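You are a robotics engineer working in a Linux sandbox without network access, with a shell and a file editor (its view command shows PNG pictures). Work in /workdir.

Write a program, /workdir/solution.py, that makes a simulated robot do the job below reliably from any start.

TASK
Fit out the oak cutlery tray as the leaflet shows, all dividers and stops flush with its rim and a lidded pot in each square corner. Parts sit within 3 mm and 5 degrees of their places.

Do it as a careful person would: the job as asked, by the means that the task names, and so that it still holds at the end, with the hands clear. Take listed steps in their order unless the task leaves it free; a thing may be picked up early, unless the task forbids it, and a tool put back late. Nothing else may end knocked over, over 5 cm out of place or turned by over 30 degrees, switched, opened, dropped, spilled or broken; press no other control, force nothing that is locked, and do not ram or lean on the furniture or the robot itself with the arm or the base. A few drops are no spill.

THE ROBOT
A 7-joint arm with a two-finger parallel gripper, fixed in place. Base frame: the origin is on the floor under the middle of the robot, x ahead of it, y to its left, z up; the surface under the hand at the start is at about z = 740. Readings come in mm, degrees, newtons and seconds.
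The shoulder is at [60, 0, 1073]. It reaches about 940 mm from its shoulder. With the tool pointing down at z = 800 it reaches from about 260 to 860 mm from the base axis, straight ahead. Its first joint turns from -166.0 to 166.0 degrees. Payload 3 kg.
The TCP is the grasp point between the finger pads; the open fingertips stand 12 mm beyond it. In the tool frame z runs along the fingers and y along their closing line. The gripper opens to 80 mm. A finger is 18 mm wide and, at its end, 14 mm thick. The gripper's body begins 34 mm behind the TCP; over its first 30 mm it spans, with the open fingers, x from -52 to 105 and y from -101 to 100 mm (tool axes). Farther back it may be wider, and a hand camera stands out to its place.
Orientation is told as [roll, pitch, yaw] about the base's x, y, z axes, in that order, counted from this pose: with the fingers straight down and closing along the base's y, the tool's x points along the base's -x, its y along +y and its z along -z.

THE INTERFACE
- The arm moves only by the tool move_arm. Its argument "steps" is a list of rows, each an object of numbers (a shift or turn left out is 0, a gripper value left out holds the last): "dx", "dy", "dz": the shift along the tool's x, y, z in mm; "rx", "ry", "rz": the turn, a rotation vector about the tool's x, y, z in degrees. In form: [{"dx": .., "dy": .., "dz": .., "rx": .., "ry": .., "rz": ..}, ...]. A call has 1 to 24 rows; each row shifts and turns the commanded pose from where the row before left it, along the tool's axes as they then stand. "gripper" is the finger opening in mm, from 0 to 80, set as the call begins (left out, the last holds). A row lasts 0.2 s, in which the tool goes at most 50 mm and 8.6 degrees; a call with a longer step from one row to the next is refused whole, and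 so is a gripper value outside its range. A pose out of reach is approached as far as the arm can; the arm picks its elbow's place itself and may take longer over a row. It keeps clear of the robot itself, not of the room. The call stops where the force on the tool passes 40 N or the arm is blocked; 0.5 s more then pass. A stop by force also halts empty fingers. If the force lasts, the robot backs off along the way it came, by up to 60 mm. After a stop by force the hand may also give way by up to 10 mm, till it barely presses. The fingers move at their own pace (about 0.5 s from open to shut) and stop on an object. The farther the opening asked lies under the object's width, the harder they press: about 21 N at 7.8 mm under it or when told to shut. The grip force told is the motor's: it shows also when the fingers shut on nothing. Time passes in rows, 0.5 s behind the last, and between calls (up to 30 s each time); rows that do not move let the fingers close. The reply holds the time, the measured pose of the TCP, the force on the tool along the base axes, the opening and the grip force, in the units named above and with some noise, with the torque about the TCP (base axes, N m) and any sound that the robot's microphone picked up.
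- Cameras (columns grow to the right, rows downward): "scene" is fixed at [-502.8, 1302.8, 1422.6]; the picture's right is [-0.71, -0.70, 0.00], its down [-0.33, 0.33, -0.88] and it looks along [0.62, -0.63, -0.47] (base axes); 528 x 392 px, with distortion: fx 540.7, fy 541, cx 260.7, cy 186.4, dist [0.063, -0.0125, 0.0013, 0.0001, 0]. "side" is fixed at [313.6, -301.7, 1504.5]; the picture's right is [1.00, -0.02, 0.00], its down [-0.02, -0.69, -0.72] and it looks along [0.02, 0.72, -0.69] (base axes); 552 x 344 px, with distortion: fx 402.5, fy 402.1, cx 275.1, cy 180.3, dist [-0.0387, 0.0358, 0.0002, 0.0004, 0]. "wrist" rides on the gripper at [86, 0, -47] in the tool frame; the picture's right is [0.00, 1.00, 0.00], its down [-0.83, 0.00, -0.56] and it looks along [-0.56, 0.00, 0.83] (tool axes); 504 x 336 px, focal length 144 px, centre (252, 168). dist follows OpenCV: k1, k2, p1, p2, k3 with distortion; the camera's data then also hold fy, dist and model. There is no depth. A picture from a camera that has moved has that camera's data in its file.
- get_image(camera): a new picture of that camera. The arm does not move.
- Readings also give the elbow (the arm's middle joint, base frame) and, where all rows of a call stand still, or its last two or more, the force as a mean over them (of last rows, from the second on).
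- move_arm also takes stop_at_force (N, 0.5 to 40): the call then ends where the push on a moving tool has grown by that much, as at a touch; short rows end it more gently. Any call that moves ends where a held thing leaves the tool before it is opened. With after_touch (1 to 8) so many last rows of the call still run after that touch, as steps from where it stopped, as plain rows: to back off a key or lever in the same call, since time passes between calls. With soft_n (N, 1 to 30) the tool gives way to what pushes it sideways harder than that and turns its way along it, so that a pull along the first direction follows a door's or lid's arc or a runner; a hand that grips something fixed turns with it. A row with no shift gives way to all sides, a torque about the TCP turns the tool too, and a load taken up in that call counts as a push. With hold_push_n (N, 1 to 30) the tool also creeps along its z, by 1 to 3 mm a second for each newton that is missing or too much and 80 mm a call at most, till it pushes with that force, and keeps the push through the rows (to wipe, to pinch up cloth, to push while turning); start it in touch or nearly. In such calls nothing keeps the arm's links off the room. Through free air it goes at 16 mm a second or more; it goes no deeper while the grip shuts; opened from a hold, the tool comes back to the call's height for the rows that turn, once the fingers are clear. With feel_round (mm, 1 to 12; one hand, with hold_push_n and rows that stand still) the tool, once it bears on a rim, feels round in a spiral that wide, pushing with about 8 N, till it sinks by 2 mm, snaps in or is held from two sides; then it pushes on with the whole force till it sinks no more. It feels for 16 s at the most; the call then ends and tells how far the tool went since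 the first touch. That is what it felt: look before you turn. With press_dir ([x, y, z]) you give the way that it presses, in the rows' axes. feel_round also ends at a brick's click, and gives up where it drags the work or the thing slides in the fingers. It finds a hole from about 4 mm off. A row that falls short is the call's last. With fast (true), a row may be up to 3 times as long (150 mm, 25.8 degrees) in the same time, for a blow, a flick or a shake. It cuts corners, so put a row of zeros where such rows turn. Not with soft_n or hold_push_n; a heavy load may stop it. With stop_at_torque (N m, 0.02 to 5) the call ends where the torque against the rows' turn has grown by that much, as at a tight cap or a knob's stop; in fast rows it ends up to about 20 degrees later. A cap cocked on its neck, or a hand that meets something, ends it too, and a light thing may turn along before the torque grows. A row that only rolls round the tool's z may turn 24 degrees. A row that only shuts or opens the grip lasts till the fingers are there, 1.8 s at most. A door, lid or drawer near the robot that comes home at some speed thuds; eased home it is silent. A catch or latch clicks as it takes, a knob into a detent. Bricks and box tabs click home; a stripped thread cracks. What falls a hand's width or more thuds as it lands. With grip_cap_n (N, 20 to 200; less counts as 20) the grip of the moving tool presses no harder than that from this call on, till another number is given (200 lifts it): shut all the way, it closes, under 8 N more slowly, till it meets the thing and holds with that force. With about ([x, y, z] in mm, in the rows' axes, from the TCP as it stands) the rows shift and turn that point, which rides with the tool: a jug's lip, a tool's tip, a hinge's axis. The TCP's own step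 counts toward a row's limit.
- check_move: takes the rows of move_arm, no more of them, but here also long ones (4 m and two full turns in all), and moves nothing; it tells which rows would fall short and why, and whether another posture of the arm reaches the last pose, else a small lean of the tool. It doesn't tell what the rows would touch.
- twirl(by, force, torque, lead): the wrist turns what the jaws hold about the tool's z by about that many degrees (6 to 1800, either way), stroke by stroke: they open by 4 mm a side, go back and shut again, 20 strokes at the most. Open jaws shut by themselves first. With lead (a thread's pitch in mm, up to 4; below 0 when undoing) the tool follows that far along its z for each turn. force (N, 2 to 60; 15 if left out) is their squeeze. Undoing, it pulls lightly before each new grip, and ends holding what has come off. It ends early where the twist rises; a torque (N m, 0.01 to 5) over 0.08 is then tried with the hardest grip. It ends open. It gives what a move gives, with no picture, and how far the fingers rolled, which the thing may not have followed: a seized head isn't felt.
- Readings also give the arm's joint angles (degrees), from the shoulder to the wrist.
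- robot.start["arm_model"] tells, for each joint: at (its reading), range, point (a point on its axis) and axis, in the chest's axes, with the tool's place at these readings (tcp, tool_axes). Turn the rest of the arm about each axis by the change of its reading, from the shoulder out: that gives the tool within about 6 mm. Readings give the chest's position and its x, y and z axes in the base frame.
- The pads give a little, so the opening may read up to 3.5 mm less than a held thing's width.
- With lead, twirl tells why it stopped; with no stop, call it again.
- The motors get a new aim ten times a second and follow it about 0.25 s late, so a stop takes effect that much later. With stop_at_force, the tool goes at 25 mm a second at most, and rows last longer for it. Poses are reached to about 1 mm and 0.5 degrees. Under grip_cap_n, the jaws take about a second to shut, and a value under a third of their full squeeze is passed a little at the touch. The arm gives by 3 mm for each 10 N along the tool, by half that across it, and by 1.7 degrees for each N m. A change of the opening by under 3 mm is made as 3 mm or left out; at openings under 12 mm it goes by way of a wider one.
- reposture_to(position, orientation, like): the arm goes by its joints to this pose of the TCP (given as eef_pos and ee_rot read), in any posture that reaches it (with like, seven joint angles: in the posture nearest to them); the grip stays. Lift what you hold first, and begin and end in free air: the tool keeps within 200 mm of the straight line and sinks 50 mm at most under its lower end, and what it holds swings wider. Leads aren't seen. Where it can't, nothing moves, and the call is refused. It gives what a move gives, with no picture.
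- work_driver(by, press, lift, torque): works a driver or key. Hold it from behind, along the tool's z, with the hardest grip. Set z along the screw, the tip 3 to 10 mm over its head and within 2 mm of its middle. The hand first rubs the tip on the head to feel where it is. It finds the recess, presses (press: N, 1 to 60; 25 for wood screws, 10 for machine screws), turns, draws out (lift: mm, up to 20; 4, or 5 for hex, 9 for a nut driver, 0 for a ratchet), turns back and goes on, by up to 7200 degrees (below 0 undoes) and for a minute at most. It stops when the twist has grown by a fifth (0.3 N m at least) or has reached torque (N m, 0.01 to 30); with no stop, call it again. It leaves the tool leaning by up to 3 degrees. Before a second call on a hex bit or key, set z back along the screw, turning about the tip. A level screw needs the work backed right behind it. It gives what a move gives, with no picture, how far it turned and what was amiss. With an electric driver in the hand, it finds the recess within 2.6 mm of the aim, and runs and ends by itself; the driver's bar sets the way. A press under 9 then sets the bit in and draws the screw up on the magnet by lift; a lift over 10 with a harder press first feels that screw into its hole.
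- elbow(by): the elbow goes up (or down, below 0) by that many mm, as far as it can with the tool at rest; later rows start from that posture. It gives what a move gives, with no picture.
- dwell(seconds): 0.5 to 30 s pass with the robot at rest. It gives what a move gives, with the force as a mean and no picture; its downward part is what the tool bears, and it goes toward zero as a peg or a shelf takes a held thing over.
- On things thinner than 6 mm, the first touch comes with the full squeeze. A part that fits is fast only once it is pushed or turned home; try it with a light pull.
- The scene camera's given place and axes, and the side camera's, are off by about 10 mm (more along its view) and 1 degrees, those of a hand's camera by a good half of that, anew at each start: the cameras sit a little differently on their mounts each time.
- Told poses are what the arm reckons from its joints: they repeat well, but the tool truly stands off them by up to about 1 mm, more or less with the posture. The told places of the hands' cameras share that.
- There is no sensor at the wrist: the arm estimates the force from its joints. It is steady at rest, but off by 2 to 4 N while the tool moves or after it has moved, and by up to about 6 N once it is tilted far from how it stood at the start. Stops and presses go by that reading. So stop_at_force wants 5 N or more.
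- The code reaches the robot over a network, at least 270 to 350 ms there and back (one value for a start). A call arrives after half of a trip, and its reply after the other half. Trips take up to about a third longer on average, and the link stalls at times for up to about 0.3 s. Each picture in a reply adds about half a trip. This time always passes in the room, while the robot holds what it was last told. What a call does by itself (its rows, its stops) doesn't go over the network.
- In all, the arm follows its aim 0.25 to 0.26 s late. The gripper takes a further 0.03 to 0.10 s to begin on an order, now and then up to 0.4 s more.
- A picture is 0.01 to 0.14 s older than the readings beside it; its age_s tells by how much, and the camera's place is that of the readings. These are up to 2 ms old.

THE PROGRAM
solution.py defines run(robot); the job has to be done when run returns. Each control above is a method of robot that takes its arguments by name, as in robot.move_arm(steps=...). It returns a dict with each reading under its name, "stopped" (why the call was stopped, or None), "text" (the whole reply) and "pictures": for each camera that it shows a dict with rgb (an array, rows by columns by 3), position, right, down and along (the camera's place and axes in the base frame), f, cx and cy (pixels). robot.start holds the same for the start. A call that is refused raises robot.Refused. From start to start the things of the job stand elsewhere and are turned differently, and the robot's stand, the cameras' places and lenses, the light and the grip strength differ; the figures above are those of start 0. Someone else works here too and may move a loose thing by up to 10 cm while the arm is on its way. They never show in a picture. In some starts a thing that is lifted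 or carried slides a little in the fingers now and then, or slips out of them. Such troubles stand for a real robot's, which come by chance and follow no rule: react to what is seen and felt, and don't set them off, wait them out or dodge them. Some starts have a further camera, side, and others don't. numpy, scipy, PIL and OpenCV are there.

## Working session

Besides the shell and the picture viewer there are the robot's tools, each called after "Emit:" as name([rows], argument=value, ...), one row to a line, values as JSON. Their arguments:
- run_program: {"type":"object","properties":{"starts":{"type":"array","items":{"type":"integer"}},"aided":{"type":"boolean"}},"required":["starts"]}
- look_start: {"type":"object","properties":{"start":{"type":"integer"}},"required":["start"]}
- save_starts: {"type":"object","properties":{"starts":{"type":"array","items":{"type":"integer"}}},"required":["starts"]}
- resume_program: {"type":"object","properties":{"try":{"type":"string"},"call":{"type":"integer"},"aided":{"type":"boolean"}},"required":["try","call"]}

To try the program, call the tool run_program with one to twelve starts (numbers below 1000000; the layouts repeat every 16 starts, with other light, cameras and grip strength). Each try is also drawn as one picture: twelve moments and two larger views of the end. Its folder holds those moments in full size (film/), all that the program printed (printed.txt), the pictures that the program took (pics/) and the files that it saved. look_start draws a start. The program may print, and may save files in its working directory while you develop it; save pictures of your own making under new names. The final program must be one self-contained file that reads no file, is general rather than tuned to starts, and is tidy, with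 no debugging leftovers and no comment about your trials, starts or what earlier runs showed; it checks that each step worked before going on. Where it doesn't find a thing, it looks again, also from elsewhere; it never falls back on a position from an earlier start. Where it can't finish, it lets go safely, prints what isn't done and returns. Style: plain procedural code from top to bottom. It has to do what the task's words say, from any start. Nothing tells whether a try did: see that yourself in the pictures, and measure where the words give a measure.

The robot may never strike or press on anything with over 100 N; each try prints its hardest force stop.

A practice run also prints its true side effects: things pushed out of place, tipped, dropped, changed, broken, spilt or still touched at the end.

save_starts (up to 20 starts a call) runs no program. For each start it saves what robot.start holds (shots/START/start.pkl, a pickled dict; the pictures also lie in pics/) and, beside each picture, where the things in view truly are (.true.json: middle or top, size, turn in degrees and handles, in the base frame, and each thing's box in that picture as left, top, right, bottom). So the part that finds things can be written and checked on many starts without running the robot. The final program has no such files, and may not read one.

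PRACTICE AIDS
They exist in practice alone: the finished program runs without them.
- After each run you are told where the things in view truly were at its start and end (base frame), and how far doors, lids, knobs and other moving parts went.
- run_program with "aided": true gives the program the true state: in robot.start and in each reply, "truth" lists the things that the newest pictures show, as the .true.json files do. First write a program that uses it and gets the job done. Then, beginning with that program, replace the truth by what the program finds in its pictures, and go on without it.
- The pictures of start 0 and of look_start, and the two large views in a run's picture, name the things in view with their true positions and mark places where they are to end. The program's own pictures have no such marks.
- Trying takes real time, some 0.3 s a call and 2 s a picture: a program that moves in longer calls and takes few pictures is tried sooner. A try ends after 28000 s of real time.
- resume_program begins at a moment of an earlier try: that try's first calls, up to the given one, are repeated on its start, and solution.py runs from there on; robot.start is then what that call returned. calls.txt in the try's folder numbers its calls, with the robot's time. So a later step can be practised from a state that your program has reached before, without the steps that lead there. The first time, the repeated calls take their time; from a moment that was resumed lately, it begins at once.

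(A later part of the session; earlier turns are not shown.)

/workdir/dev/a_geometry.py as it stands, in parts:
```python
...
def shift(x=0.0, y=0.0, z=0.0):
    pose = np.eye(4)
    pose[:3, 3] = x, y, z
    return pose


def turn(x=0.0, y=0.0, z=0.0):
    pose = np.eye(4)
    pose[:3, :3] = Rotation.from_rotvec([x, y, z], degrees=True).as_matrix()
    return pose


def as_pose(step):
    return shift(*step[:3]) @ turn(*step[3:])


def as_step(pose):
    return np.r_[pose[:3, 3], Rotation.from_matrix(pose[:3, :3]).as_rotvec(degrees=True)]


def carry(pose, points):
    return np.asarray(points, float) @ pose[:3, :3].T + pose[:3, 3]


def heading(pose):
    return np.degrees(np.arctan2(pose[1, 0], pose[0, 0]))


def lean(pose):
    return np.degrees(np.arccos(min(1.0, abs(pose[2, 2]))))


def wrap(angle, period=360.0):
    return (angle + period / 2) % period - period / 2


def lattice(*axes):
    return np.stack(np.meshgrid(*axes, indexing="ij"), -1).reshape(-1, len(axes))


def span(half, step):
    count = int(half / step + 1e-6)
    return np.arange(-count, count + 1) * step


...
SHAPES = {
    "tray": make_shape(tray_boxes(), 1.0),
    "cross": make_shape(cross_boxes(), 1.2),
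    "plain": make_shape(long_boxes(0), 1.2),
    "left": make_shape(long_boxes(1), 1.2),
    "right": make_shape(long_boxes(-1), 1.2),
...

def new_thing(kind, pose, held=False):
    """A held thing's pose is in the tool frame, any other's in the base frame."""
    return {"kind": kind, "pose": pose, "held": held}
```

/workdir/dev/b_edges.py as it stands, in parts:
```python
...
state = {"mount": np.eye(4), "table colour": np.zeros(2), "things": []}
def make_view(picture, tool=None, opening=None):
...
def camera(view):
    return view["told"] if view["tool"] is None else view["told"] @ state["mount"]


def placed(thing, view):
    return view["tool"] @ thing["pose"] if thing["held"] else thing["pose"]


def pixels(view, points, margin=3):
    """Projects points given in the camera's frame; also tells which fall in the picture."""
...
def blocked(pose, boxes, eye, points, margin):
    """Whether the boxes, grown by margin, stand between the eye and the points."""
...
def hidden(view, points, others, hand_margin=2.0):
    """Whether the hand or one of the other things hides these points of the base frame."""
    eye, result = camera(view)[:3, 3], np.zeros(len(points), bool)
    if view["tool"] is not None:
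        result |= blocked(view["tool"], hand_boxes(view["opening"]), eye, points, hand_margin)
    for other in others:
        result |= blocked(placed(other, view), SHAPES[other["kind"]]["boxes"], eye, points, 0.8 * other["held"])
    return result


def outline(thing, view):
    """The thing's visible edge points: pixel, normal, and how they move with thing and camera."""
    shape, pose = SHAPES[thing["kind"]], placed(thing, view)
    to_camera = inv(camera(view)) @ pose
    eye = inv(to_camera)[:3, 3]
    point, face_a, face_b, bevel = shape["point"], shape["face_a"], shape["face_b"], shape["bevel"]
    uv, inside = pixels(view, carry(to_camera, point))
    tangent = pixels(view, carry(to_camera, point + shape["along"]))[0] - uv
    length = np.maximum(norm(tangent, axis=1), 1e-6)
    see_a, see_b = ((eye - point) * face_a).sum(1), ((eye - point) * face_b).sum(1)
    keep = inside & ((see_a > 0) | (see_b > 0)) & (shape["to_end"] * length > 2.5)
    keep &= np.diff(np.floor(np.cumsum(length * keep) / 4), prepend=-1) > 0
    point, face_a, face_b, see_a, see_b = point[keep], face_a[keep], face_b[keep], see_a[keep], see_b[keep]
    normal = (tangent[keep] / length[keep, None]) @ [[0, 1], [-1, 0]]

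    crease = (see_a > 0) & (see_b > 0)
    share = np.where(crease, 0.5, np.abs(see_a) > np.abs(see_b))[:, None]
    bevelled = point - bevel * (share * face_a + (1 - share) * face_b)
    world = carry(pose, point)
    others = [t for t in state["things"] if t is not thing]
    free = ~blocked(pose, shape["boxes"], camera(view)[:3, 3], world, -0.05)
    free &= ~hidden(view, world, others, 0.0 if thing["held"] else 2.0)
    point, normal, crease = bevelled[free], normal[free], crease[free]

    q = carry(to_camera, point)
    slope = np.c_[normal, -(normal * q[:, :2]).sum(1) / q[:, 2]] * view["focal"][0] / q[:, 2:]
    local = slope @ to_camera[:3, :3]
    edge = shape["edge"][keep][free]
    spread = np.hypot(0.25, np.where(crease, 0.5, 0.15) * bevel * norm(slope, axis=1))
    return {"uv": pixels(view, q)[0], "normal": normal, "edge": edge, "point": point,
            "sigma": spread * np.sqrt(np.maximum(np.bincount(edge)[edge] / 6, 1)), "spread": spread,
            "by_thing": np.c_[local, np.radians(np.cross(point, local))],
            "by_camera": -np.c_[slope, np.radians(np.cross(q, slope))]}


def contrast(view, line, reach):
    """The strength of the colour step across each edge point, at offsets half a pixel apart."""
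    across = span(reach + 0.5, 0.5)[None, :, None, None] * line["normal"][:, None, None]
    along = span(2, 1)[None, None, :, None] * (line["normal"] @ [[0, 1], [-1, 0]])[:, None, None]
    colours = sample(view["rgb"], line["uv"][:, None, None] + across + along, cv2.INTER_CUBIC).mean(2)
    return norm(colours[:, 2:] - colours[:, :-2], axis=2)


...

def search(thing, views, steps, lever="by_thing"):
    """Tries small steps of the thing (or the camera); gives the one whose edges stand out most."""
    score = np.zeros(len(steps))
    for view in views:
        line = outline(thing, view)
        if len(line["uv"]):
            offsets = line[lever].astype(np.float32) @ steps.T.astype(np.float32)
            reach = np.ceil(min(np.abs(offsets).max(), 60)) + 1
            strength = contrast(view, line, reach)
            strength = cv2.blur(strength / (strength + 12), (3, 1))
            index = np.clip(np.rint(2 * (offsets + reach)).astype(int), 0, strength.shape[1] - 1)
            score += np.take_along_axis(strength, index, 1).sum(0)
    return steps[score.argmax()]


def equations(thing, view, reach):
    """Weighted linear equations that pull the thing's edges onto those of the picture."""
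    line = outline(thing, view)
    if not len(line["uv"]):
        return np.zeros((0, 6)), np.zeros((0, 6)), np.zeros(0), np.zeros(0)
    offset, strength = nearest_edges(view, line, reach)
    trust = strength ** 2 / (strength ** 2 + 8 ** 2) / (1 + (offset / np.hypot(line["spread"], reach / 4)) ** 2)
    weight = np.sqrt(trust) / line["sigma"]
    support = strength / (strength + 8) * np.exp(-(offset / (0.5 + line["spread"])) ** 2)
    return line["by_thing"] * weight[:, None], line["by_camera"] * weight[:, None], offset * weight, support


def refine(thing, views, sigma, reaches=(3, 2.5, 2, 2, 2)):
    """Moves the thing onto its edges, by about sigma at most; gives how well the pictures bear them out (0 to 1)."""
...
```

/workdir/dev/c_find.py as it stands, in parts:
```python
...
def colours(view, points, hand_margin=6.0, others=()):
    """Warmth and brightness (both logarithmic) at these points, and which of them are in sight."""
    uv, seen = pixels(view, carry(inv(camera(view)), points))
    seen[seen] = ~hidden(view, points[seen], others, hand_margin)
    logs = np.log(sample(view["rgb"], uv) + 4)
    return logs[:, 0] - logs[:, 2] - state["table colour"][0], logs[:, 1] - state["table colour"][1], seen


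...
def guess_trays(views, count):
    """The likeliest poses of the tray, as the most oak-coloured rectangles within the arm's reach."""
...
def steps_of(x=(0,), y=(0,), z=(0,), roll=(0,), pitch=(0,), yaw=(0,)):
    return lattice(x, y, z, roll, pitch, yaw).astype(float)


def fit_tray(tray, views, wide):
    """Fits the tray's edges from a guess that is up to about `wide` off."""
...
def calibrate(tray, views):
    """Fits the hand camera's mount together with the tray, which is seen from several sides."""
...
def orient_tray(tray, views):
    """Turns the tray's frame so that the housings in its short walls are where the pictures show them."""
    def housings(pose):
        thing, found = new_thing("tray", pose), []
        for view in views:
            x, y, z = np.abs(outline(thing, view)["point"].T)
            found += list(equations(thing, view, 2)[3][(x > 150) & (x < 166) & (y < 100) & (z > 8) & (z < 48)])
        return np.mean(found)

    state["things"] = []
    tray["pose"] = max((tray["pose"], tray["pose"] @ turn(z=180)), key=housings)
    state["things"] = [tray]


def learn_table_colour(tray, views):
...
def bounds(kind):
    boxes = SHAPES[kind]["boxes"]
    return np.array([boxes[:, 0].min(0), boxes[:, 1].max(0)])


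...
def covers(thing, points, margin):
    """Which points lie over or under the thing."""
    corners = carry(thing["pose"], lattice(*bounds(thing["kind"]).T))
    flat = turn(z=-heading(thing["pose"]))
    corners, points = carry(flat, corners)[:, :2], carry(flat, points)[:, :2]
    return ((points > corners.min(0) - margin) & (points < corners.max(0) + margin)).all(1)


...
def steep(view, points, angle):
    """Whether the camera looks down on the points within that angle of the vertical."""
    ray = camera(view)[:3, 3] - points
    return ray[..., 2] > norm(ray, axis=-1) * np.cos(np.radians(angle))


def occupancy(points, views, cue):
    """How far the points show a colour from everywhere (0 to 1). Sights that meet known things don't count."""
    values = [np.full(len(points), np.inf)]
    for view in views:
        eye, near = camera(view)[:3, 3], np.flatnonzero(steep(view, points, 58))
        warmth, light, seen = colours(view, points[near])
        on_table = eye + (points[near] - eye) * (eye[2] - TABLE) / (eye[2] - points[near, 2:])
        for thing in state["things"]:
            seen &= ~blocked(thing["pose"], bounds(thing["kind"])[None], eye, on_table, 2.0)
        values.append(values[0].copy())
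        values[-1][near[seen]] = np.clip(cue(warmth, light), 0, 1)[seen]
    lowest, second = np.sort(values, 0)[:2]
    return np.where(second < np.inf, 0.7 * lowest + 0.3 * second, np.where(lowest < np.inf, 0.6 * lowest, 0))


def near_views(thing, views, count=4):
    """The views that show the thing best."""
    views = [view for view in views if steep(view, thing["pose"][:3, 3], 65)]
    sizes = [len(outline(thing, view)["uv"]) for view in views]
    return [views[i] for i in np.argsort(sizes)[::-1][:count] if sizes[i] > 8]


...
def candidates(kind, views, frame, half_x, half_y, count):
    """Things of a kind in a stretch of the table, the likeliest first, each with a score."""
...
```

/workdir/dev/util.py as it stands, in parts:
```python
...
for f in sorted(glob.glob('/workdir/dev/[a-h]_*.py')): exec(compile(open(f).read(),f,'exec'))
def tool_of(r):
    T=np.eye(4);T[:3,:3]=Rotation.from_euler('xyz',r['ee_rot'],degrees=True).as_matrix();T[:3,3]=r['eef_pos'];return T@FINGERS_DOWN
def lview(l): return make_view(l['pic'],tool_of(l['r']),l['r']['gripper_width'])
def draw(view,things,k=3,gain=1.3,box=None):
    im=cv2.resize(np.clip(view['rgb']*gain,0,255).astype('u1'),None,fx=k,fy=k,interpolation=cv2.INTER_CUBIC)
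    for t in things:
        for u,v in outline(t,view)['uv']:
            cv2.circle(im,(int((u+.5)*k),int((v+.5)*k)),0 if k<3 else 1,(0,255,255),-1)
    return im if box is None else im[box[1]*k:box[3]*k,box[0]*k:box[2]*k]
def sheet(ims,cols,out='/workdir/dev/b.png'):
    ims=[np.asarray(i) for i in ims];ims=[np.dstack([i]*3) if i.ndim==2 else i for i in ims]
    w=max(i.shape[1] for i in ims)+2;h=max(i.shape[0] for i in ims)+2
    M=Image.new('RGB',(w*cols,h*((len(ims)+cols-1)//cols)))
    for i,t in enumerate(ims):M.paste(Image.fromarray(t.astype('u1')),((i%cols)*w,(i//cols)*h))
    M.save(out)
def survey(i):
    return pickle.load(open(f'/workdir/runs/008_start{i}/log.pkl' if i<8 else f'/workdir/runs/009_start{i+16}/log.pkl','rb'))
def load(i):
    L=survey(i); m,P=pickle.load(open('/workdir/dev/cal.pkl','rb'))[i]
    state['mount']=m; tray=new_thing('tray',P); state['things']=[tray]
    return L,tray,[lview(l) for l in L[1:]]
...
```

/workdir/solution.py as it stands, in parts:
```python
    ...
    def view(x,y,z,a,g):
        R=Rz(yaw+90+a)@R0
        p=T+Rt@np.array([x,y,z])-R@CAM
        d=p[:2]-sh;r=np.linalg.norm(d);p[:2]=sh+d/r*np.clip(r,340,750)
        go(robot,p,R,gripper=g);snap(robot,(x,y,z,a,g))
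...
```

View /workdir/dev/b.png

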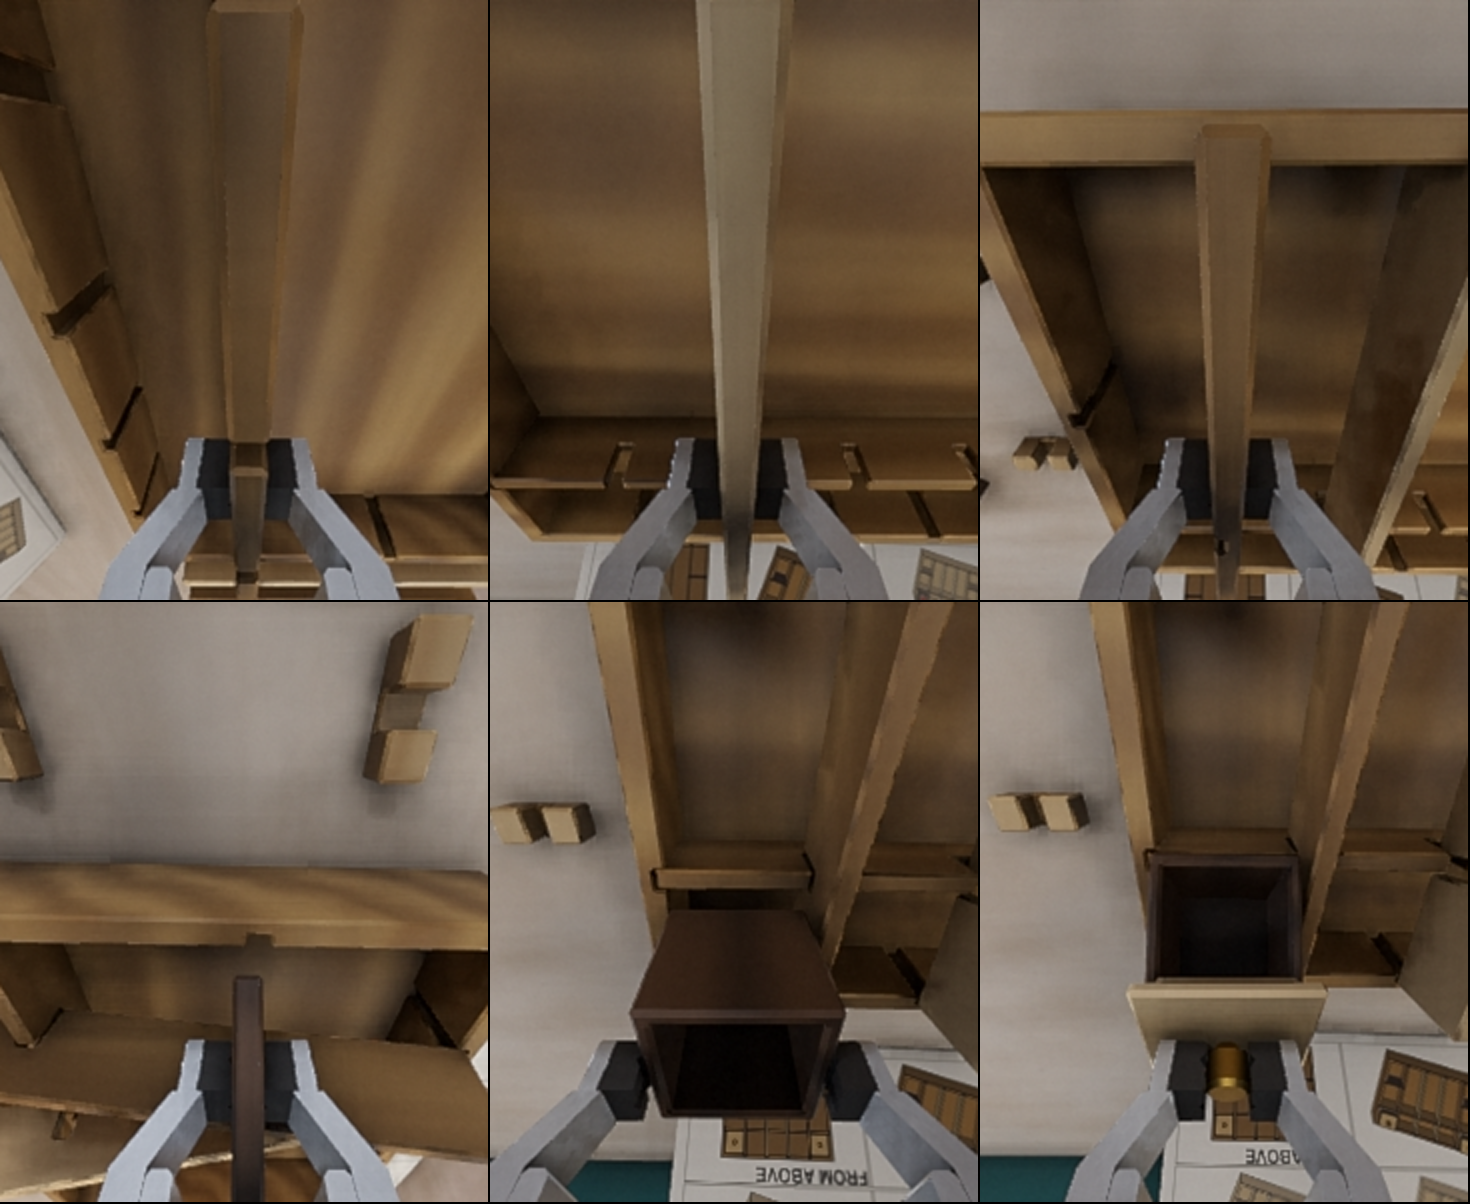

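```bash
cd /workdir/dev; python3 - <<'E'
s=open('b_edges.py').read()
a=s.index("def outline");b=s.index("def contrast")
s=s[:a]+'''def outline(thing, view):
    """The thing's visible edge points: pixel, normal, and how they move with thing and camera."""
    shape, pose = SHAPES[thing["kind"]], placed(thing, view["tool"])
    to_camera = inv(camera(view)) @ pose
    point, face_a, face_b, bevel = shape["point"], shape["face_a"], shape["face_b"], shape["bevel"]
    uv, inside = pixels(view, carry(to_camera, point))
    tangent = pixels(view, carry(to_camera, point + shape["along"]))[0] - uv
    length = np.maximum(norm(tangent, axis=1), 1e-6)
    normal = (tangent / length[:, None]) @ [[0, 1], [-1, 0]]
    see_a, see_b = (((inv(to_camera)[:3, 3] - point) * face).sum(1) for face in (face_a, face_b))
    keep = inside & ((see_a > 0) | (see_b > 0)) & (shape["to_end"] * length > 2.5)
    keep = np.flatnonzero(keep & (np.diff(np.floor(np.cumsum(length * keep) / 4), prepend=-1) > 0))
    world, others = carry(pose, point[keep]), [t for t in state["things"] if t is not thing]
    keep = keep[~blocked(pose, shape["boxes"], camera(view)[:3, 3], world, -0.05)
                & ~hidden(view, world, others, 0.0 if thing["on"] == "hand" else 2.0)]

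    # A bevel that looks wide gives two lines; a narrow one gives one, in its middle or on the contour.
    across = pixels(view, carry(to_camera, point + bevel * (face_a - face_b)))[0] - uv
    width = np.abs((across * normal).sum(1)) * (see_a + see_b > 0)
    double, single = keep[width[keep] > 2.6], keep[width[keep] <= 2.6]
    crease = (see_a[single] > 0) & (see_b[single] > 0)
    share = np.r_[np.where(crease, 0.5, np.abs(see_a[single]) > np.abs(see_b[single])), 0 * double, 0 * double + 1]
    spread = np.hypot(0.25, np.r_[np.where(crease, 0.4, 0.2) * width[single], 0 * double, 0 * double])
    keep = np.r_[single, double, double]
    point = point[keep] - bevel * (share[:, None] * face_a[keep] + (1 - share[:, None]) * face_b[keep])

    q, normal, edge = carry(to_camera, point), normal[keep], shape["edge"][keep]
    slope = np.c_[normal, -(normal * q[:, :2]).sum(1) / q[:, 2]] * view["focal"][0] / q[:, 2:]
    local = slope @ to_camera[:3, :3]
    return {"uv": pixels(view, q)[0], "normal": normal, "point": point, "spread": spread,
            "sigma": spread * np.sqrt(np.maximum(np.bincount(edge)[edge] / 6, 1)),
            "by_thing": np.c_[local, np.radians(np.cross(point, local))],
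            "by_camera": -np.c_[slope, np.radians(np.cross(q, slope))]}


'''+s[b:]
s=s.replace('''def placed(thing, view):
    return view["tool"] @ thing["pose"] if thing["held"] else thing["pose"]
''','''def placed(thing, tool=None):
    """The thing's pose in the base frame."""
    if thing["on"] == "table":
        return thing["pose"]
    return (tool if thing["on"] == "hand" else state["tray"]["pose"]) @ thing["pose"]
''')
s=s.replace('''        result |= blocked(placed(other, view), SHAPES[other["kind"]]["boxes"], eye, points, 0.8 * other["held"])
''','''        margin = 0.8 if other["on"] == "hand" else -0.3
        result |= blocked(placed(other, view["tool"]), SHAPES[other["kind"]]["boxes"], eye, points, margin)
''')
s=s.replace('def search(thing, views, steps, lever="by_thing"):','def search(thing, views, steps):').replace("line[lever]",'line["by_thing"]').replace("of the thing (or the camera);","of the thing;")
open('b_edges.py','w').write(s)
s=open('a_geometry.py').read()
a=s.index("def new_thing")
s=s[:a]+'''def new_thing(kind, pose, on="table"):
    """The pose is in the frame of what the thing is on: "table" (the base frame), "tray" or "hand"."""
    return {"kind": kind, "pose": pose, "on": on}
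'''
open('a_geometry.py','w').write(s)
s=open('c_find.py').read()
s=s.replace('''    corners = carry(thing["pose"], lattice(*bounds(thing["kind"]).T))
    flat = turn(z=-heading(thing["pose"]))
''','''    corners = carry(placed(thing), lattice(*bounds(thing["kind"]).T))
    flat = turn(z=-heading(placed(thing)))
''')
s=s.replace('''blocked(thing["pose"], bounds(thing["kind"])[None]''','''blocked(placed(thing, view["tool"]), bounds(thing["kind"])[None]''')
s=s.replace('''steep(view, thing["pose"][:3, 3], 65)''','''steep(view, placed(thing)[:3, 3], 65)''')
open('c_find.py','w').write(s)
E
cat > t.py <<'E'
from util import *
L=pickle.load(open('../runs/006_start10/log.pkl','rb'))
# mount from run 004
L4=pickle.load(open('../runs/004_start10/log.pkl','rb'))
T=shift(505,150,740)@turn(z=-90); tray=new_thing('tray',T)
vs=[lview(l) for l in L4]; vs=[v for v in vs if len(outline(tray,v)['uv'])>250]
print(len(vs),calibrate(tray,vs[:10]),as_step(state['mount']),as_step(tray['pose']))
pickle.dump(state['mount'],open('m10.pkl','wb'))
ims=[]
for kind,idx,P in (('cross',(1,2,3),shift(0,0,32)@turn(x=180)),('plain',(7,8,9),shift(0,0,32)@turn(y=180)),('left',(13,14,15),shift(-50,0,32)@turn(y=180)),('stop',(19,20,21),shift(0,0,32)@turn(x=180)),('pot',(25,26,27),shift(0,0,58)@turn(x=180)),('lid',(31,32,33),shift(0,0,24)@turn(x=180))):
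    for i in idx:
        v=lview(L[i]); t=new_thing(kind,P.copy(),'hand')
        t['pose']=t['pose']@as_pose(search(t,[v],steps_of(span(3,.4),span(1,.2),span(4,.5),pitch=span(2,.5))))
        s=refine(t,[v],(3,1,3,.3,2,.5 if kind!='lid' else 3),(2,1.5,1.5,1.5))
        print(kind,i,round(s,2),as_step(inv(P)@t['pose']))
    ims.append(draw(v,[t],3,1.6,(170,0,334,300)))
sheet(ims[:3],3)
E
python3 t.py
```

```text
19 (np.float64(0.5299580275199942), np.float64(0.9)) [-5.1  -2.84  0.28  0.06 -0.12 -0.08] [501.18 145.73 740.     0.     0.   -89.98]
cross 1 0.17 [ 0.52 -1.26  3.05 -0.02  2.06  0.13]
cross 2 0.14 [-3.23 -1.17  4.72  0.24 -1.43  0.1 ]
cross 3 0.14 [ 2.64 -0.93  3.96 -0.12 -0.51  0.02]
plain 7 0.2 [1.67 0.8  3.8  0.06 2.54 0.1 ]
plain 8 0.26 [-3.1   0.86  4.02 -0.03 -0.05  0.09]
plain 9 0.21 [-1.8   0.95  3.79 -0.   -0.36  0.03]
left 13 0.16 [3.05 1.11 3.21 0.04 0.65 0.12]
left 14 0.24 [-2.49  1.15  3.75 -0.09  0.1   0.23]
left 15 0.2 [-1.98  0.96  3.31 -0.03  0.66  0.06]
stop 19 0.21 [ 3.01 -1.16  3.73 -0.14 -1.11 -0.05]
stop 20 0.22 [ 4.19 -0.94  1.82 -0.17 -1.55 -0.06]
stop 21 0.23 [ 0.8  -1.27  2.01 -0.05 -1.63 -0.47]
pot 25 0.42 [ 3.34 -0.35 -2.16  0.06  0.06  0.11]
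pot 26 0.41 [ 2.66 -0.56 -2.    0.02  0.23  0.19]
pot 27 0.38 [ 3.14 -0.25 -1.78  0.15  0.26  0.35]
lid 31 0.48 [-1.95  1.52 -4.22  0.11  1.13  0.32]
lid 32 0.44 [-3.01  2.   -4.9  -0.02  2.52 -1.14]
lid 33 0.49 [-0.54  1.37 -4.24  0.07  0.19 -0.05]
```

View /workdir/dev/b.png

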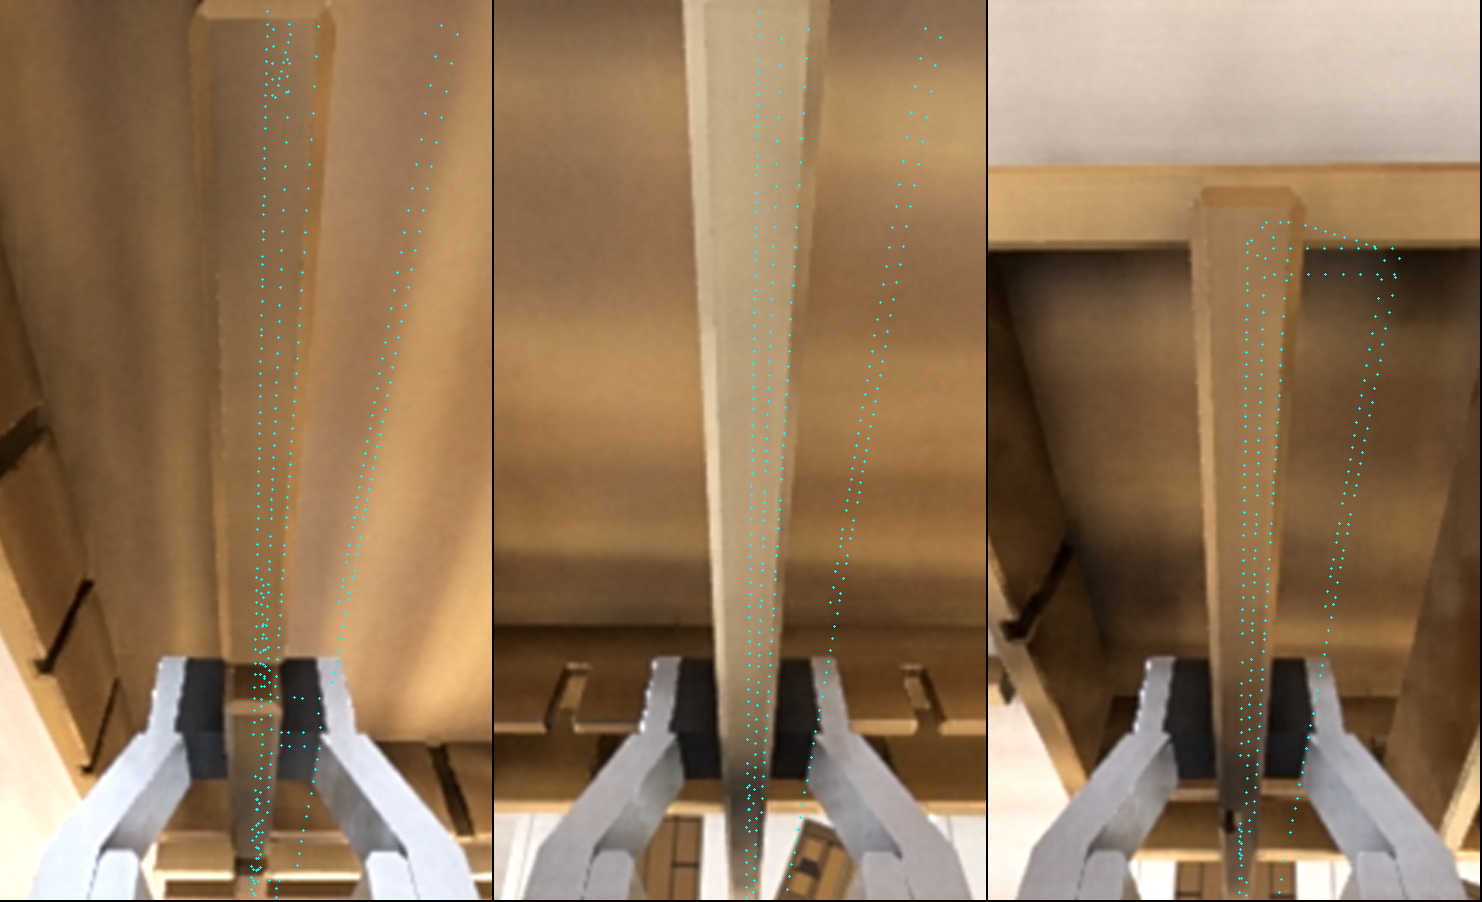

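```bash
cd /workdir/dev; sed -i 's/calibrate(tray,vs\[:10\])/[round(heading(v["tool"])) for v in vs],calibrate(tray,vs)/' t.py; python3 t.py
```

```text
19 [180, 180, 180, 180, 180, 180, 180, 180, -90, -90, -90, -90, -180, 90, 90, 90, 90, -180, -180] (np.float64(0.5569201336188657), np.float64(0.8947368421052632)) [-1.02  0.51  2.52  0.06 -0.11 -0.08] [505.27 149.86 740.     0.     0.   -89.98]
cross 1 0.66 [-0.29  0.42  0.34 -0.02 -0.13  0.03]
cross 2 0.6 [-1.55  0.16  0.2  -0.05  0.23  0.05]
cross 3 0.49 [-0.08  0.24  0.6  -0.06 -0.27  0.08]
plain 7 0.73 [-0.67 -0.16  0.54 -0.01 -0.41 -0.01]
plain 8 0.6 [-3.43 -0.26 -0.32  0.01 -0.02 -0.02]
plain 9 0.7 [ 0.49 -0.21 -0.08 -0.01 -0.19  0.01]
left 13 0.62 [-0.8  -0.19 -1.05  0.   -0.05 -0.01]
left 14 0.56 [ 0.28 -0.28  1.04  0.02 -1.05 -0.01]
left 15 0.62 [-1.45 -0.09 -0.31 -0.   -0.45 -0.03]
stop 19 0.58 [-0.56  0.26  0.47  0.18 -0.14 -0.07]
stop 20 0.71 [-1.26  0.56  0.07 -0.03 -0.18 -0.07]
stop 21 0.42 [-4.9   0.02 -3.51 -0.01 -0.79  0.56]
pot 25 0.56 [-0.79  0.39 -2.21  0.01  0.01  0.21]
pot 26 0.56 [-1.32  0.07 -1.94 -0.13  0.19  0.11]
pot 27 0.52 [-0.91  0.28 -1.67 -0.    0.32 -0.1 ]
lid 31 0.48 [-1.5  -0.64 -0.46  0.03 -0.93  0.73]
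lid 32 0.47 [-1.78 -0.05 -1.43  0.02 -1.79 -0.47]
lid 33 0.65 [-3.54 -0.09 -0.21 -0.1  -4.04  0.36]
```

View /workdir/dev/b.png

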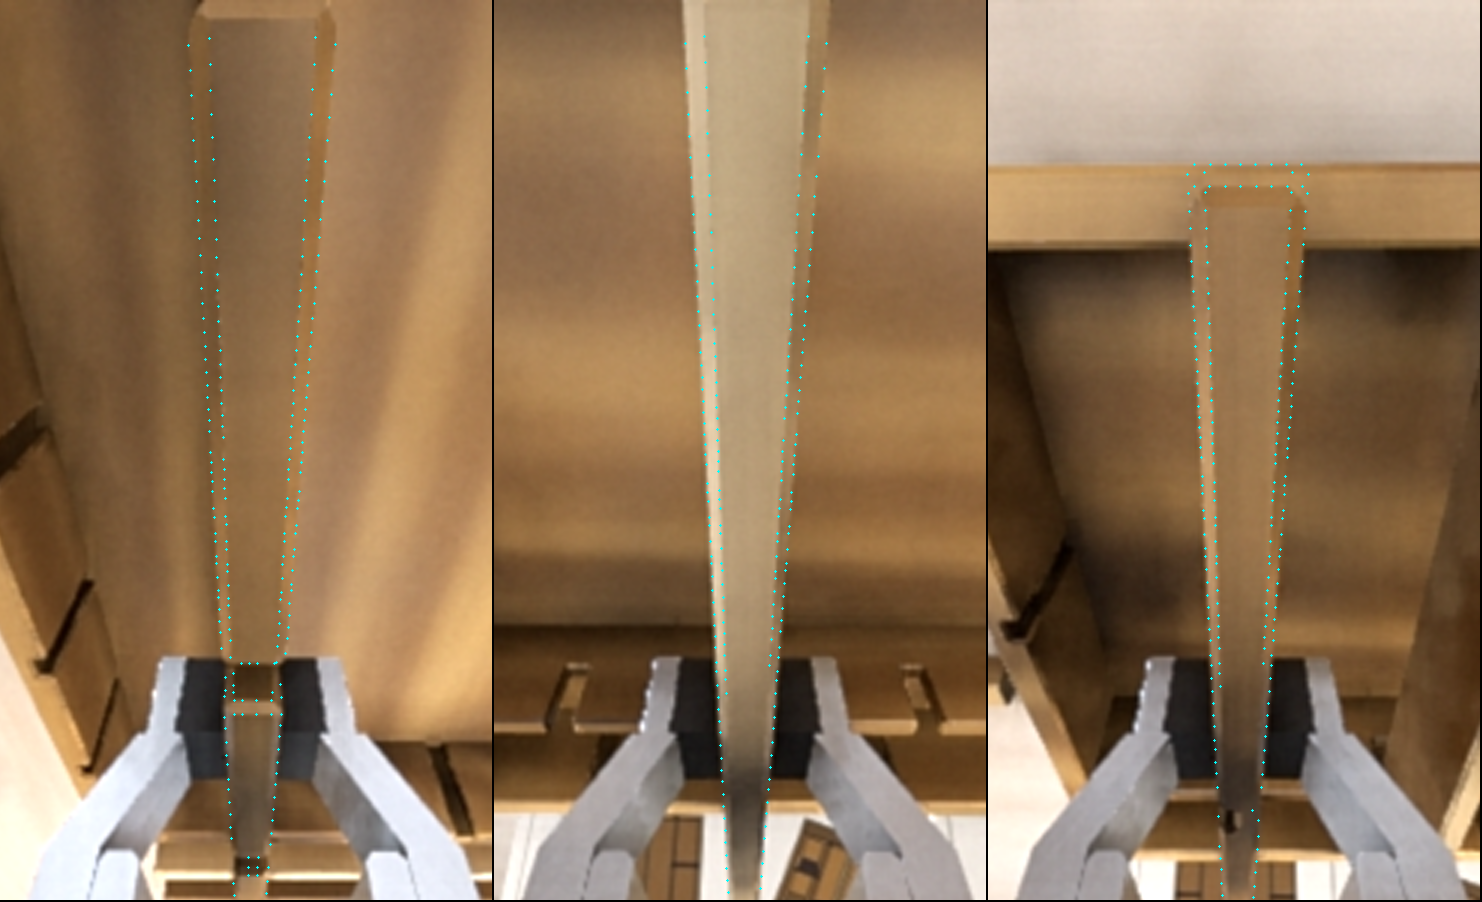

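```bash
cd /workdir/dev; cat > d_arm.py <<'E'

# ---------------------------------------------------------------- moving the arm

SHOULDER = np.array([60.0, 0.0, 1073.0])
TRAVEL_HEIGHT = 170.0


def note(reply):
    """Keeps a reply's readings; tells whether the call ran to its end."""
    tool = shift(*reply["eef_pos"])
    tool[:3, :3] = Rotation.from_euler("xyz", reply["ee_rot"], degrees=True).as_matrix()
    state.update(tool=tool @ FINGERS_DOWN, opening=reply["gripper_width"], force=np.array(reply["ft_force"]))
    if reply["stopped"] or "aim" not in state:
        state["aim"] = state["tool"]
        log("stopped:", reply["stopped"], reply["ft_force"], reply["eef_pos"])  #D
    state["reply"] = reply  #D
    return not reply["stopped"]


def move(robot, *poses, pace=45.0, **options):
    """Takes the tool through the poses in straight lines, `pace` mm to a row; False if it was stopped."""
    waypoints = [state["aim"]]
    for pose in poses:
        start = waypoints[-1]
        change = as_step(inv(start) @ pose)
        count = int(max(norm(change[:3]) / pace, norm(change[3:]) / 8)) + 1
        waypoints += [start @ as_pose(change * (i + 1) / count) for i in range(count)]
    for first in range(0, len(waypoints) - 1, 24):
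        stretch = waypoints[first:first + 25]
        rows = [dict(zip(("dx", "dy", "dz", "rx", "ry", "rz"), as_step(inv(a) @ b).tolist()))
                for a, b in zip(stretch, stretch[1:])]
        state["aim"] = stretch[-1]
        if not note(robot.move_arm(steps=rows, **options)):
            return False
    return True


def set_fingers(robot, opening):
    note(robot.move_arm(steps=[{}, {}, {}], gripper=opening))


def rise(robot, height, **options):
    return move(robot, shift(z=height) @ state["aim"], **options)


def look(robot):
    """A picture of the hand camera, with the arm at rest."""
    note(robot.dwell(seconds=0.5))
    view = make_view(robot.get_image(camera="wrist")["pictures"]["wrist"], opening=state["opening"])
    view["tool"] = view["told"] @ state["camera to tool"]
    view["n"] = robot.count() - 1  #D
    return view


def bearing(pose):
    return np.degrees(np.arctan2(pose[1, 3] - SHOULDER[1], pose[0, 3] - SHOULDER[0]))


def twist(tool):
    """The hand's turn about the vertical; 0 with its camera toward the robot. The wrist allows -105 to 195."""
    return wrap(heading(tool @ FINGERS_DOWN) - bearing(tool) - 45) + 45


def overreach(tool):
    """By how much the pose lies beyond the arm's easy reach."""
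    wrist = tool[:3, 3] - 210 * tool[:3, 2] - SHOULDER
    return np.hypot(norm(wrist[:2]) - 88 * np.cos(np.radians(lean(tool))), wrist[2]) - 704


def feasible(tool):
    return overreach(tool) <= 0 and -105 <= twist(tool) <= 195


def within_reach(tool):
    """The pose, drawn toward the robot or pushed away from it as far as the arm needs."""
    outward = turn(z=bearing(tool))[:3, 0]
    too_near = max(0.0, 330 - norm(tool[:2, 3] - SHOULDER[:2]))
    return shift(*outward * (too_near - 1.1 * max(0.0, overreach(tool)))) @ tool


def travel(robot, target, **options):
    """Goes to the pose above everything low, and along the tray's front to keep clear of the leaflet."""
    start = state["aim"]
    height = max(TABLE + TRAVEL_HEIGHT, start[2, 3], target[2, 3])
    ends = [within_reach(shift(z=height - pose[2, 3]) @ pose) for pose in (start, target)]
    corners = [pose[:3, 3] for pose in ends]
    if "tray" in state and norm(corners[1] - corners[0]) > 120:
        local = carry(inv(state["tray"]["pose"]), corners)
        corners = carry(state["tray"]["pose"], np.minimum(local, [np.inf, 50, np.inf]))
    tilts = [as_step(turn(z=-heading(pose @ FINGERS_DOWN)) @ pose @ FINGERS_DOWN)[3:] for pose in ends]
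    path = []
    for share in np.linspace(0, 1, int(max(norm(corners[1] - corners[0]) / 130, abs(twist(ends[1]) - twist(ends[0])) / 23)) + 2):
        place, tilt, turned = ((1 - share) * a + share * b for a, b in (corners, tilts, map(twist, ends)))
        path.append(shift(*place) @ turn(z=bearing(shift(*place)) + turned) @ turn(*tilt) @ FINGERS_DOWN)
    return move(robot, ends[0], *path, ends[1], target, **options)


def look_from(robot, frame, x, y, height, yaw):
    """A picture with the camera over that place of the frame, looking down and toward `yaw`."""
    travel(robot, within_reach(frame @ shift(x, y, height) @ turn(z=yaw) @ FINGERS_DOWN @ shift(-86, 0, 47)))
    return look(robot)


def settle(robot, target, points, tolerance):
    """Brings points that ride with the tool to where the target pose puts them, as seen from above.

    The arm stops a little differently each time, so it comes in anew until it stands well.
    """
    for attempt in range(25):
        move(robot, target, target, target)
        error = carry(inv(target) @ state["tool"], points) - points
        if (np.abs(error[:, :2]) <= np.array(tolerance) * (1 + attempt / 15)).all():
            break
        state["aim"] = state["aim"] @ as_pose(as_step(inv(target) @ state["tool"]) / (attempt + 2))
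        move(robot, shift(z=2) @ target @ shift(2, 2) @ turn(z=1))
    log("settle", attempt, np.abs(error).max(0))  #D
E
cat > e_survey.py <<'E'

# ---------------------------------------------------------------- surveying the table


def spot_tray(robot, frame):
    """Looks at a place from above and gives the tray that fits best there."""
    frame = shift(*frame[:2, 3], TABLE) @ turn(z=bearing(frame))
    views = [look_from(robot, frame, -130, y, 340, 0) for y in (-220, 220, 0)]
    trays = [new_thing("tray", pose) for pose in guess_trays(views, 2)]
    return max(trays, key=lambda tray: fit_tray(tray, views[-1:], 24))


def circle(robot, centre, height, radius):
    frame = shift(*centre[:2, 3], TABLE) @ turn(z=bearing(centre))
    return [look_from(robot, frame @ turn(z=yaw), -radius, 0, height, 0) for yaw in (-80, 0, 90, 175)]


def find_tray(robot):
    """Finds the tray, and with it the hand camera's true mount and the table's colour."""
    pictures = robot.start["pictures"]
    views = [make_view(p, state["tool"] if name == "wrist" else None, state["opening"]) for name, p in pictures.items()]
    places = guess_trays(views, 1) + [turn(z=angle) @ shift(580) for angle in (0, 45, -45, 90, -90)]
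    for place in places:
        state["mount"] = np.eye(4)
        tray = spot_tray(robot, place)
        views = circle(robot, tray["pose"], 240, 125)
        support, agreeing = calibrate(tray, views)
        log("tray", support, agreeing, as_step(state["mount"]), as_step(tray["pose"]))  #D
        if support > 0.35 and agreeing > 0.7:
            orient_tray(tray, views)
            state.update(tray=tray, things=[tray], views=views)
            learn_table_colour(tray, views)
            return True
    return False


def slot_contrast(thing, views, x, side, low, high):
    """How far a slot-wide strip of a plank's face differs from the wood on both sides of it."""
    points = carry(placed(thing), lattice(x + np.array([-11, -8, -1.5, 1.5, 8, 11]), [4 * side], np.linspace(low, high, 4)))
    others, total, weights = [t for t in state["things"] if t is not thing], 0.0, 1e-3
    for view in views:
        eye = camera(view)[:3, 3]
        warmth, light, seen = (a.reshape(3, 2, 4) for a in colours(view, points, others=others))
        rows, ray = seen.all((0, 1)), carry(inv(placed(thing)), eye) - [x, 4 * side, low]
        if rows.any() and ray[1] * side > 0.15 * norm(ray):
            before, middle, after = np.stack([warmth, light], -1)[:, :, rows].mean((1, 2))
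            weight = rows.sum() * ray[1] * side / norm(ray) * (200 / norm(ray)) ** 3
            total, weights = total + weight * np.sqrt(max(0, (middle - before) @ (middle - after))), weights + weight
    return total / weights


def tell_dividers(planks, views):
    """Tells the long dividers apart by their grooves, and turns their frames so that the notch is at +x."""
    marks = {}
    for i, plank in enumerate(planks):
        for way in (1, -1):
            notch = max(slot_contrast(plank, views, way * CROSS_Y, side, 14, 20) for side in (1, -1))
            marks[i, "plain", way] = notch
            for kind, side in (("left", 1), ("right", -1)):
                marks[i, kind, way] = notch + slot_contrast(plank, views, way * STOP_Y, way * side, 20, 41)
        log("marks", [round(v, 2) for k, v in marks.items() if k[0] == i])  #D
    kinds = max(itertools.permutations(("plain", "plain", "left", "right"), len(planks)),
                key=lambda kinds: sum(max(marks[i, kind, 1], marks[i, kind, -1]) for i, kind in enumerate(kinds)))
    for i, (plank, kind) in enumerate(zip(planks, kinds)):
        plank["kind"] = kind
        plank["pose"] = plank["pose"] @ turn(z=180 * (marks[i, kind, -1] > marks[i, kind, 1]))


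def survey(robot):
    """Looks over the table on both sides of the tray and lists the parts that stand there."""
    frame = state["tray"]["pose"]
    views = [look_from(robot, frame, x, y, 250, yaw) for x, y, yaw in (
        (-140, 60, 180), (-300, 60, 180), (-450, -120, 90), (-300, -170, 90), (-160, -140, 90), (170, -170, 90),
        (320, -170, 90), (470, -170, 90), (560, -70, 180), (400, -40, 180), (480, 120, 180), (300, 110, 180))]
    state["views"] = views = state["views"][:4] + views
    for kind, count in (("cross", 1), ("plain", 4), ("pot", 2), ("stop", 2), ("lid", 2)):
        found = candidates(kind, views, frame @ shift(0, 70), 620, 280, count + 2)
        log(kind, [(round(t["score"], 2), round(t["support"], 2), as_step(inv(frame) @ t["pose"])[[0, 1, 5]]) for t in found])  #D
        state["things"] += found[:count]
    tell_dividers([t for t in state["things"] if t["kind"] == "plain"], views)
    log([(t["kind"], round(heading(inv(frame) @ t["pose"]))) for t in state["things"][2:6]])  #D
E
cat > f_task.py <<'E'


def run(robot):
    robot = Recorder(robot)  #D
    note(robot.start)
    state["camera to tool"] = inv(make_view(robot.start["pictures"]["wrist"])["told"]) @ state["tool"]
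    find_tray(robot)
    survey(robot)
    robot.save()  #D
E
cat > z_dev.py <<'E'


import pickle, os, sys
np.set_printoptions(suppress=True, linewidth=220, precision=2)
def fmt(a):
    if isinstance(a, (float, np.floating)): return f"{a:.2f}"
    if isinstance(a, (list, tuple)): return "[" + " ".join(fmt(x) for x in a) + "]"
    if isinstance(a, np.ndarray) and a.ndim == 1: return "[" + " ".join(f"{x:.2f}" for x in a) + "]"
    return str(a)
def log(*a):
    with open("dev.txt", "a") as f: f.write(f"{state.get('reply', {}).get('time', 0):.0f}s c{state.get('calls', 0)} " + " ".join(fmt(x) for x in a) + "\n")
class Recorder:
    def __init__(self, robot):
        self.robot, self.start, self.Refused, self.calls, self.views = robot, robot.start, robot.Refused, [], 0
    def count(self): return self.views
    def __getattr__(self, name):
        def call(**kw):
            r = getattr(self.robot, name)(**kw)
            self.calls.append((name, kw, r)); state["calls"] = state.get("calls", 0) + 1
            self.views += name == "get_image"
            if "sound" in r and r["sound"]: log("SOUND", r["sound"])
            return r
        return call
    def save(self):
        pickle.dump((self.start, self.calls), open("calls.pkl", "wb"))
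E
cat > build.py <<'E'
import glob,sys,re
src=''.join(open(f).read() for f in sorted(glob.glob('/workdir/dev/[a-h]_*.py')))
if 'final' in sys.argv: src=''.join(l for l in src.splitlines(True) if not l.rstrip().endswith('#D'))
else: src+=open('/workdir/dev/z_dev.py').read()
open('/workdir/solution.py','w').write(src)
print(len(src.splitlines()),'lines')
E
python3 - <<'E'
s=open('/workdir/dev/c_find.py').read()
s=s.replace('''    state["things"] = []
    tray["pose"] = max((tray["pose"], tray["pose"] @ turn(z=180)), key=housings)
    state["things"] = [tray]
''','''    tray["pose"] = max((tray["pose"], tray["pose"] @ turn(z=180)), key=housings)
''')
open('/workdir/dev/c_find.py','w').write(s)
s=open('/workdir/dev/util.py').read()
s=s.replace("def tool_of","exec(open('/workdir/dev/z_dev.py').read())\ndef log(*a): print(*[fmt(x) for x in a])\ndef tool_of",1).replace("def survey(i)","def old_survey(i)").replace("L=survey(i)","L=old_survey(i)")
open('/workdir/dev/util.py','w').write(s)
E
python3 build.py; python3 -c "import ast;ast.parse(open('/workdir/solution.py').read())"
```

```text
773 lines
```

Emit:
run_program(starts=[4,24,15])

```text
start 4: the program ran to its end; ended at 102 s after 57 calls; force stops 0; side effects: none; picture: runs/010_start4/film.png
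truly, at the start (base frame, mm): cross divider middle [421.0, -598.0, 766.0], turned -45.0 degrees; housed divider middle [785.0, -194.0, 766.0], turned -135.0 degrees; plain divider middle [719.0, -260.0, 766.0], turned -135.0 degrees; plain divider middle [818.0, -161.0, 766.0], turned -135.0 degrees; housed divider middle [752.0, -226.0, 766.0], turned -135.0 degrees; lane stop middle [262.0, -544.0, 766.0], turned -135.0 degrees; walnut pot middle [469.0, -758.0, 768.0], turned 45.0 degrees; pot lid middle [258.0, -772.0, 753.0], turned -134.0 degrees; lane stop middle [194.0, -612.0, 766.0], turned -135.0 degrees; walnut pot middle [379.0, -703.0, 768.0], turned 158.0 degrees; pot lid middle [231.0, -661.0, 753.0], turned -121.0 degrees
truly, at the end (base frame, mm): cross divider middle [421.0, -598.0, 766.0], turned -45.0 degrees; housed divider middle [785.0, -194.0, 766.0], turned -135.0 degrees; plain divider middle [719.0, -260.0, 766.0], turned -135.0 degrees; plain divider middle [818.0, -161.0, 766.0], turned -135.0 degrees; housed divider middle [752.0, -226.0, 766.0], turned -135.0 degrees; lane stop middle [262.0, -544.0, 766.0], turned -135.0 degrees; walnut pot middle [469.0, -758.0, 768.0], turned 45.0 degrees; pot lid middle [258.0, -772.0, 753.0], turned -134.0 degrees; lane stop middle [194.0, -612.0, 766.0], turned -135.0 degrees; walnut pot middle [379.0, -703.0, 768.0], turned 158.0 degrees; pot lid middle [231.0, -661.0, 753.0], turned -121.0 degrees; leaflet middle [770.0, -694.0, 873.0], turned -132.0 degrees; oak cutlery tray middle [569.0, -428.0, 765.0], turned -135.0 degrees

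start 24: the program ran to its end; ended at 102 s after 57 calls; force stops 0; side effects: none; picture: runs/010_start24/film.png
truly, at the start (base frame, mm): cross divider middle [492.0, 315.0, 766.0], turned 45.0 degrees; housed divider middle [87.0, 679.0, 766.0], turned -45.0 degrees; plain divider middle [153.0, 613.0, 766.0], turned -45.0 degrees; plain divider middle [54.0, 712.0, 766.0], turned -45.0 degrees; housed divider middle [120.0, 646.0, 766.0], turned -45.0 degrees; lane stop middle [438.0, 156.0, 766.0], turned -45.0 degrees; walnut pot middle [518.0, 218.0, 768.0], turned 48.0 degrees; pot lid middle [647.0, 109.0, 753.0], turned -119.0 degrees; lane stop middle [506.0, 88.0, 766.0], turned -45.0 degrees; walnut pot middle [737.0, 261.0, 768.0], turned -17.0 degrees; pot lid middle [552.0, 139.0, 753.0], turned -47.0 degrees; oak cutlery tray middle [322.0, 463.0, 765.0], turned -45.0 degrees
truly, at the end (base frame, mm): cross divider middle [492.0, 315.0, 766.0], turned 45.0 degrees; housed divider middle [87.0, 679.0, 766.0], turned -45.0 degrees; plain divider middle [153.0, 613.0, 766.0], turned -45.0 degrees; plain divider middle [54.0, 712.0, 766.0], turned -45.0 degrees; housed divider middle [120.0, 646.0, 766.0], turned -45.0 degrees; lane stop middle [438.0, 156.0, 766.0], turned -45.0 degrees; walnut pot middle [518.0, 218.0, 768.0], turned 48.0 degrees; pot lid middle [647.0, 109.0, 753.0], turned -119.0 degrees; lane stop middle [506.0, 88.0, 766.0], turned -45.0 degrees; walnut pot middle [737.0, 261.0, 768.0], turned -17.0 degrees; pot lid middle [552.0, 139.0, 753.0], turned -47.0 degrees; oak cutlery tray middle [322.0, 463.0, 765.0], turned -45.0 degrees; leaflet middle [558.0, 676.0, 873.0], turned -42.0 degrees

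start 15: the program ran to its end; ended at 102 s after 57 calls; force stops 0; side effects: none; picture: runs/010_start15/film.png
truly, at the start (base frame, mm): cross divider middle [492.0, 315.0, 766.0], turned 45.0 degrees; housed divider middle [87.0, 679.0, 766.0], turned -45.0 degrees; plain divider middle [153.0, 613.0, 766.0], turned -45.0 degrees; plain divider middle [54.0, 712.0, 766.0], turned -45.0 degrees; housed divider middle [120.0, 646.0, 766.0], turned -45.0 degrees; lane stop middle [438.0, 156.0, 766.0], turned -45.0 degrees; walnut pot middle [757.0, 234.0, 768.0], turned -166.0 degrees; pot lid middle [677.0, 469.0, 753.0], turned 46.0 degrees; lane stop middle [506.0, 88.0, 766.0], turned -45.0 degrees; walnut pot middle [680.0, 182.0, 768.0], turned -116.0 degrees; pot lid middle [612.0, 74.0, 753.0], turned -71.0 degrees; oak cutlery tray middle [322.0, 463.0, 765.0], turned -45.0 degrees
truly, at the end (base frame, mm): cross divider middle [492.0, 315.0, 766.0], turned 45.0 degrees; housed divider middle [87.0, 679.0, 766.0], turned -45.0 degrees; plain divider middle [153.0, 613.0, 766.0], turned -45.0 degrees; plain divider middle [54.0, 712.0, 766.0], turned -45.0 degrees; housed divider middle [120.0, 646.0, 766.0], turned -45.0 degrees; lane stop middle [438.0, 156.0, 766.0], turned -45.0 degrees; walnut pot middle [757.0, 234.0, 768.0], turned -166.0 degrees; pot lid middle [677.0, 469.0, 753.0], turned 46.0 degrees; lane stop middle [506.0, 88.0, 766.0], turned -45.0 degrees; walnut pot middle [680.0, 182.0, 768.0], turned -116.0 degrees; pot lid middle [612.0, 74.0, 753.0], turned -71.0 degrees; oak cutlery tray middle [322.0, 463.0, 765.0], turned -45.0 degrees; leaflet middle [492.0, 705.0, 873.0], turned -54.0 degrees
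```

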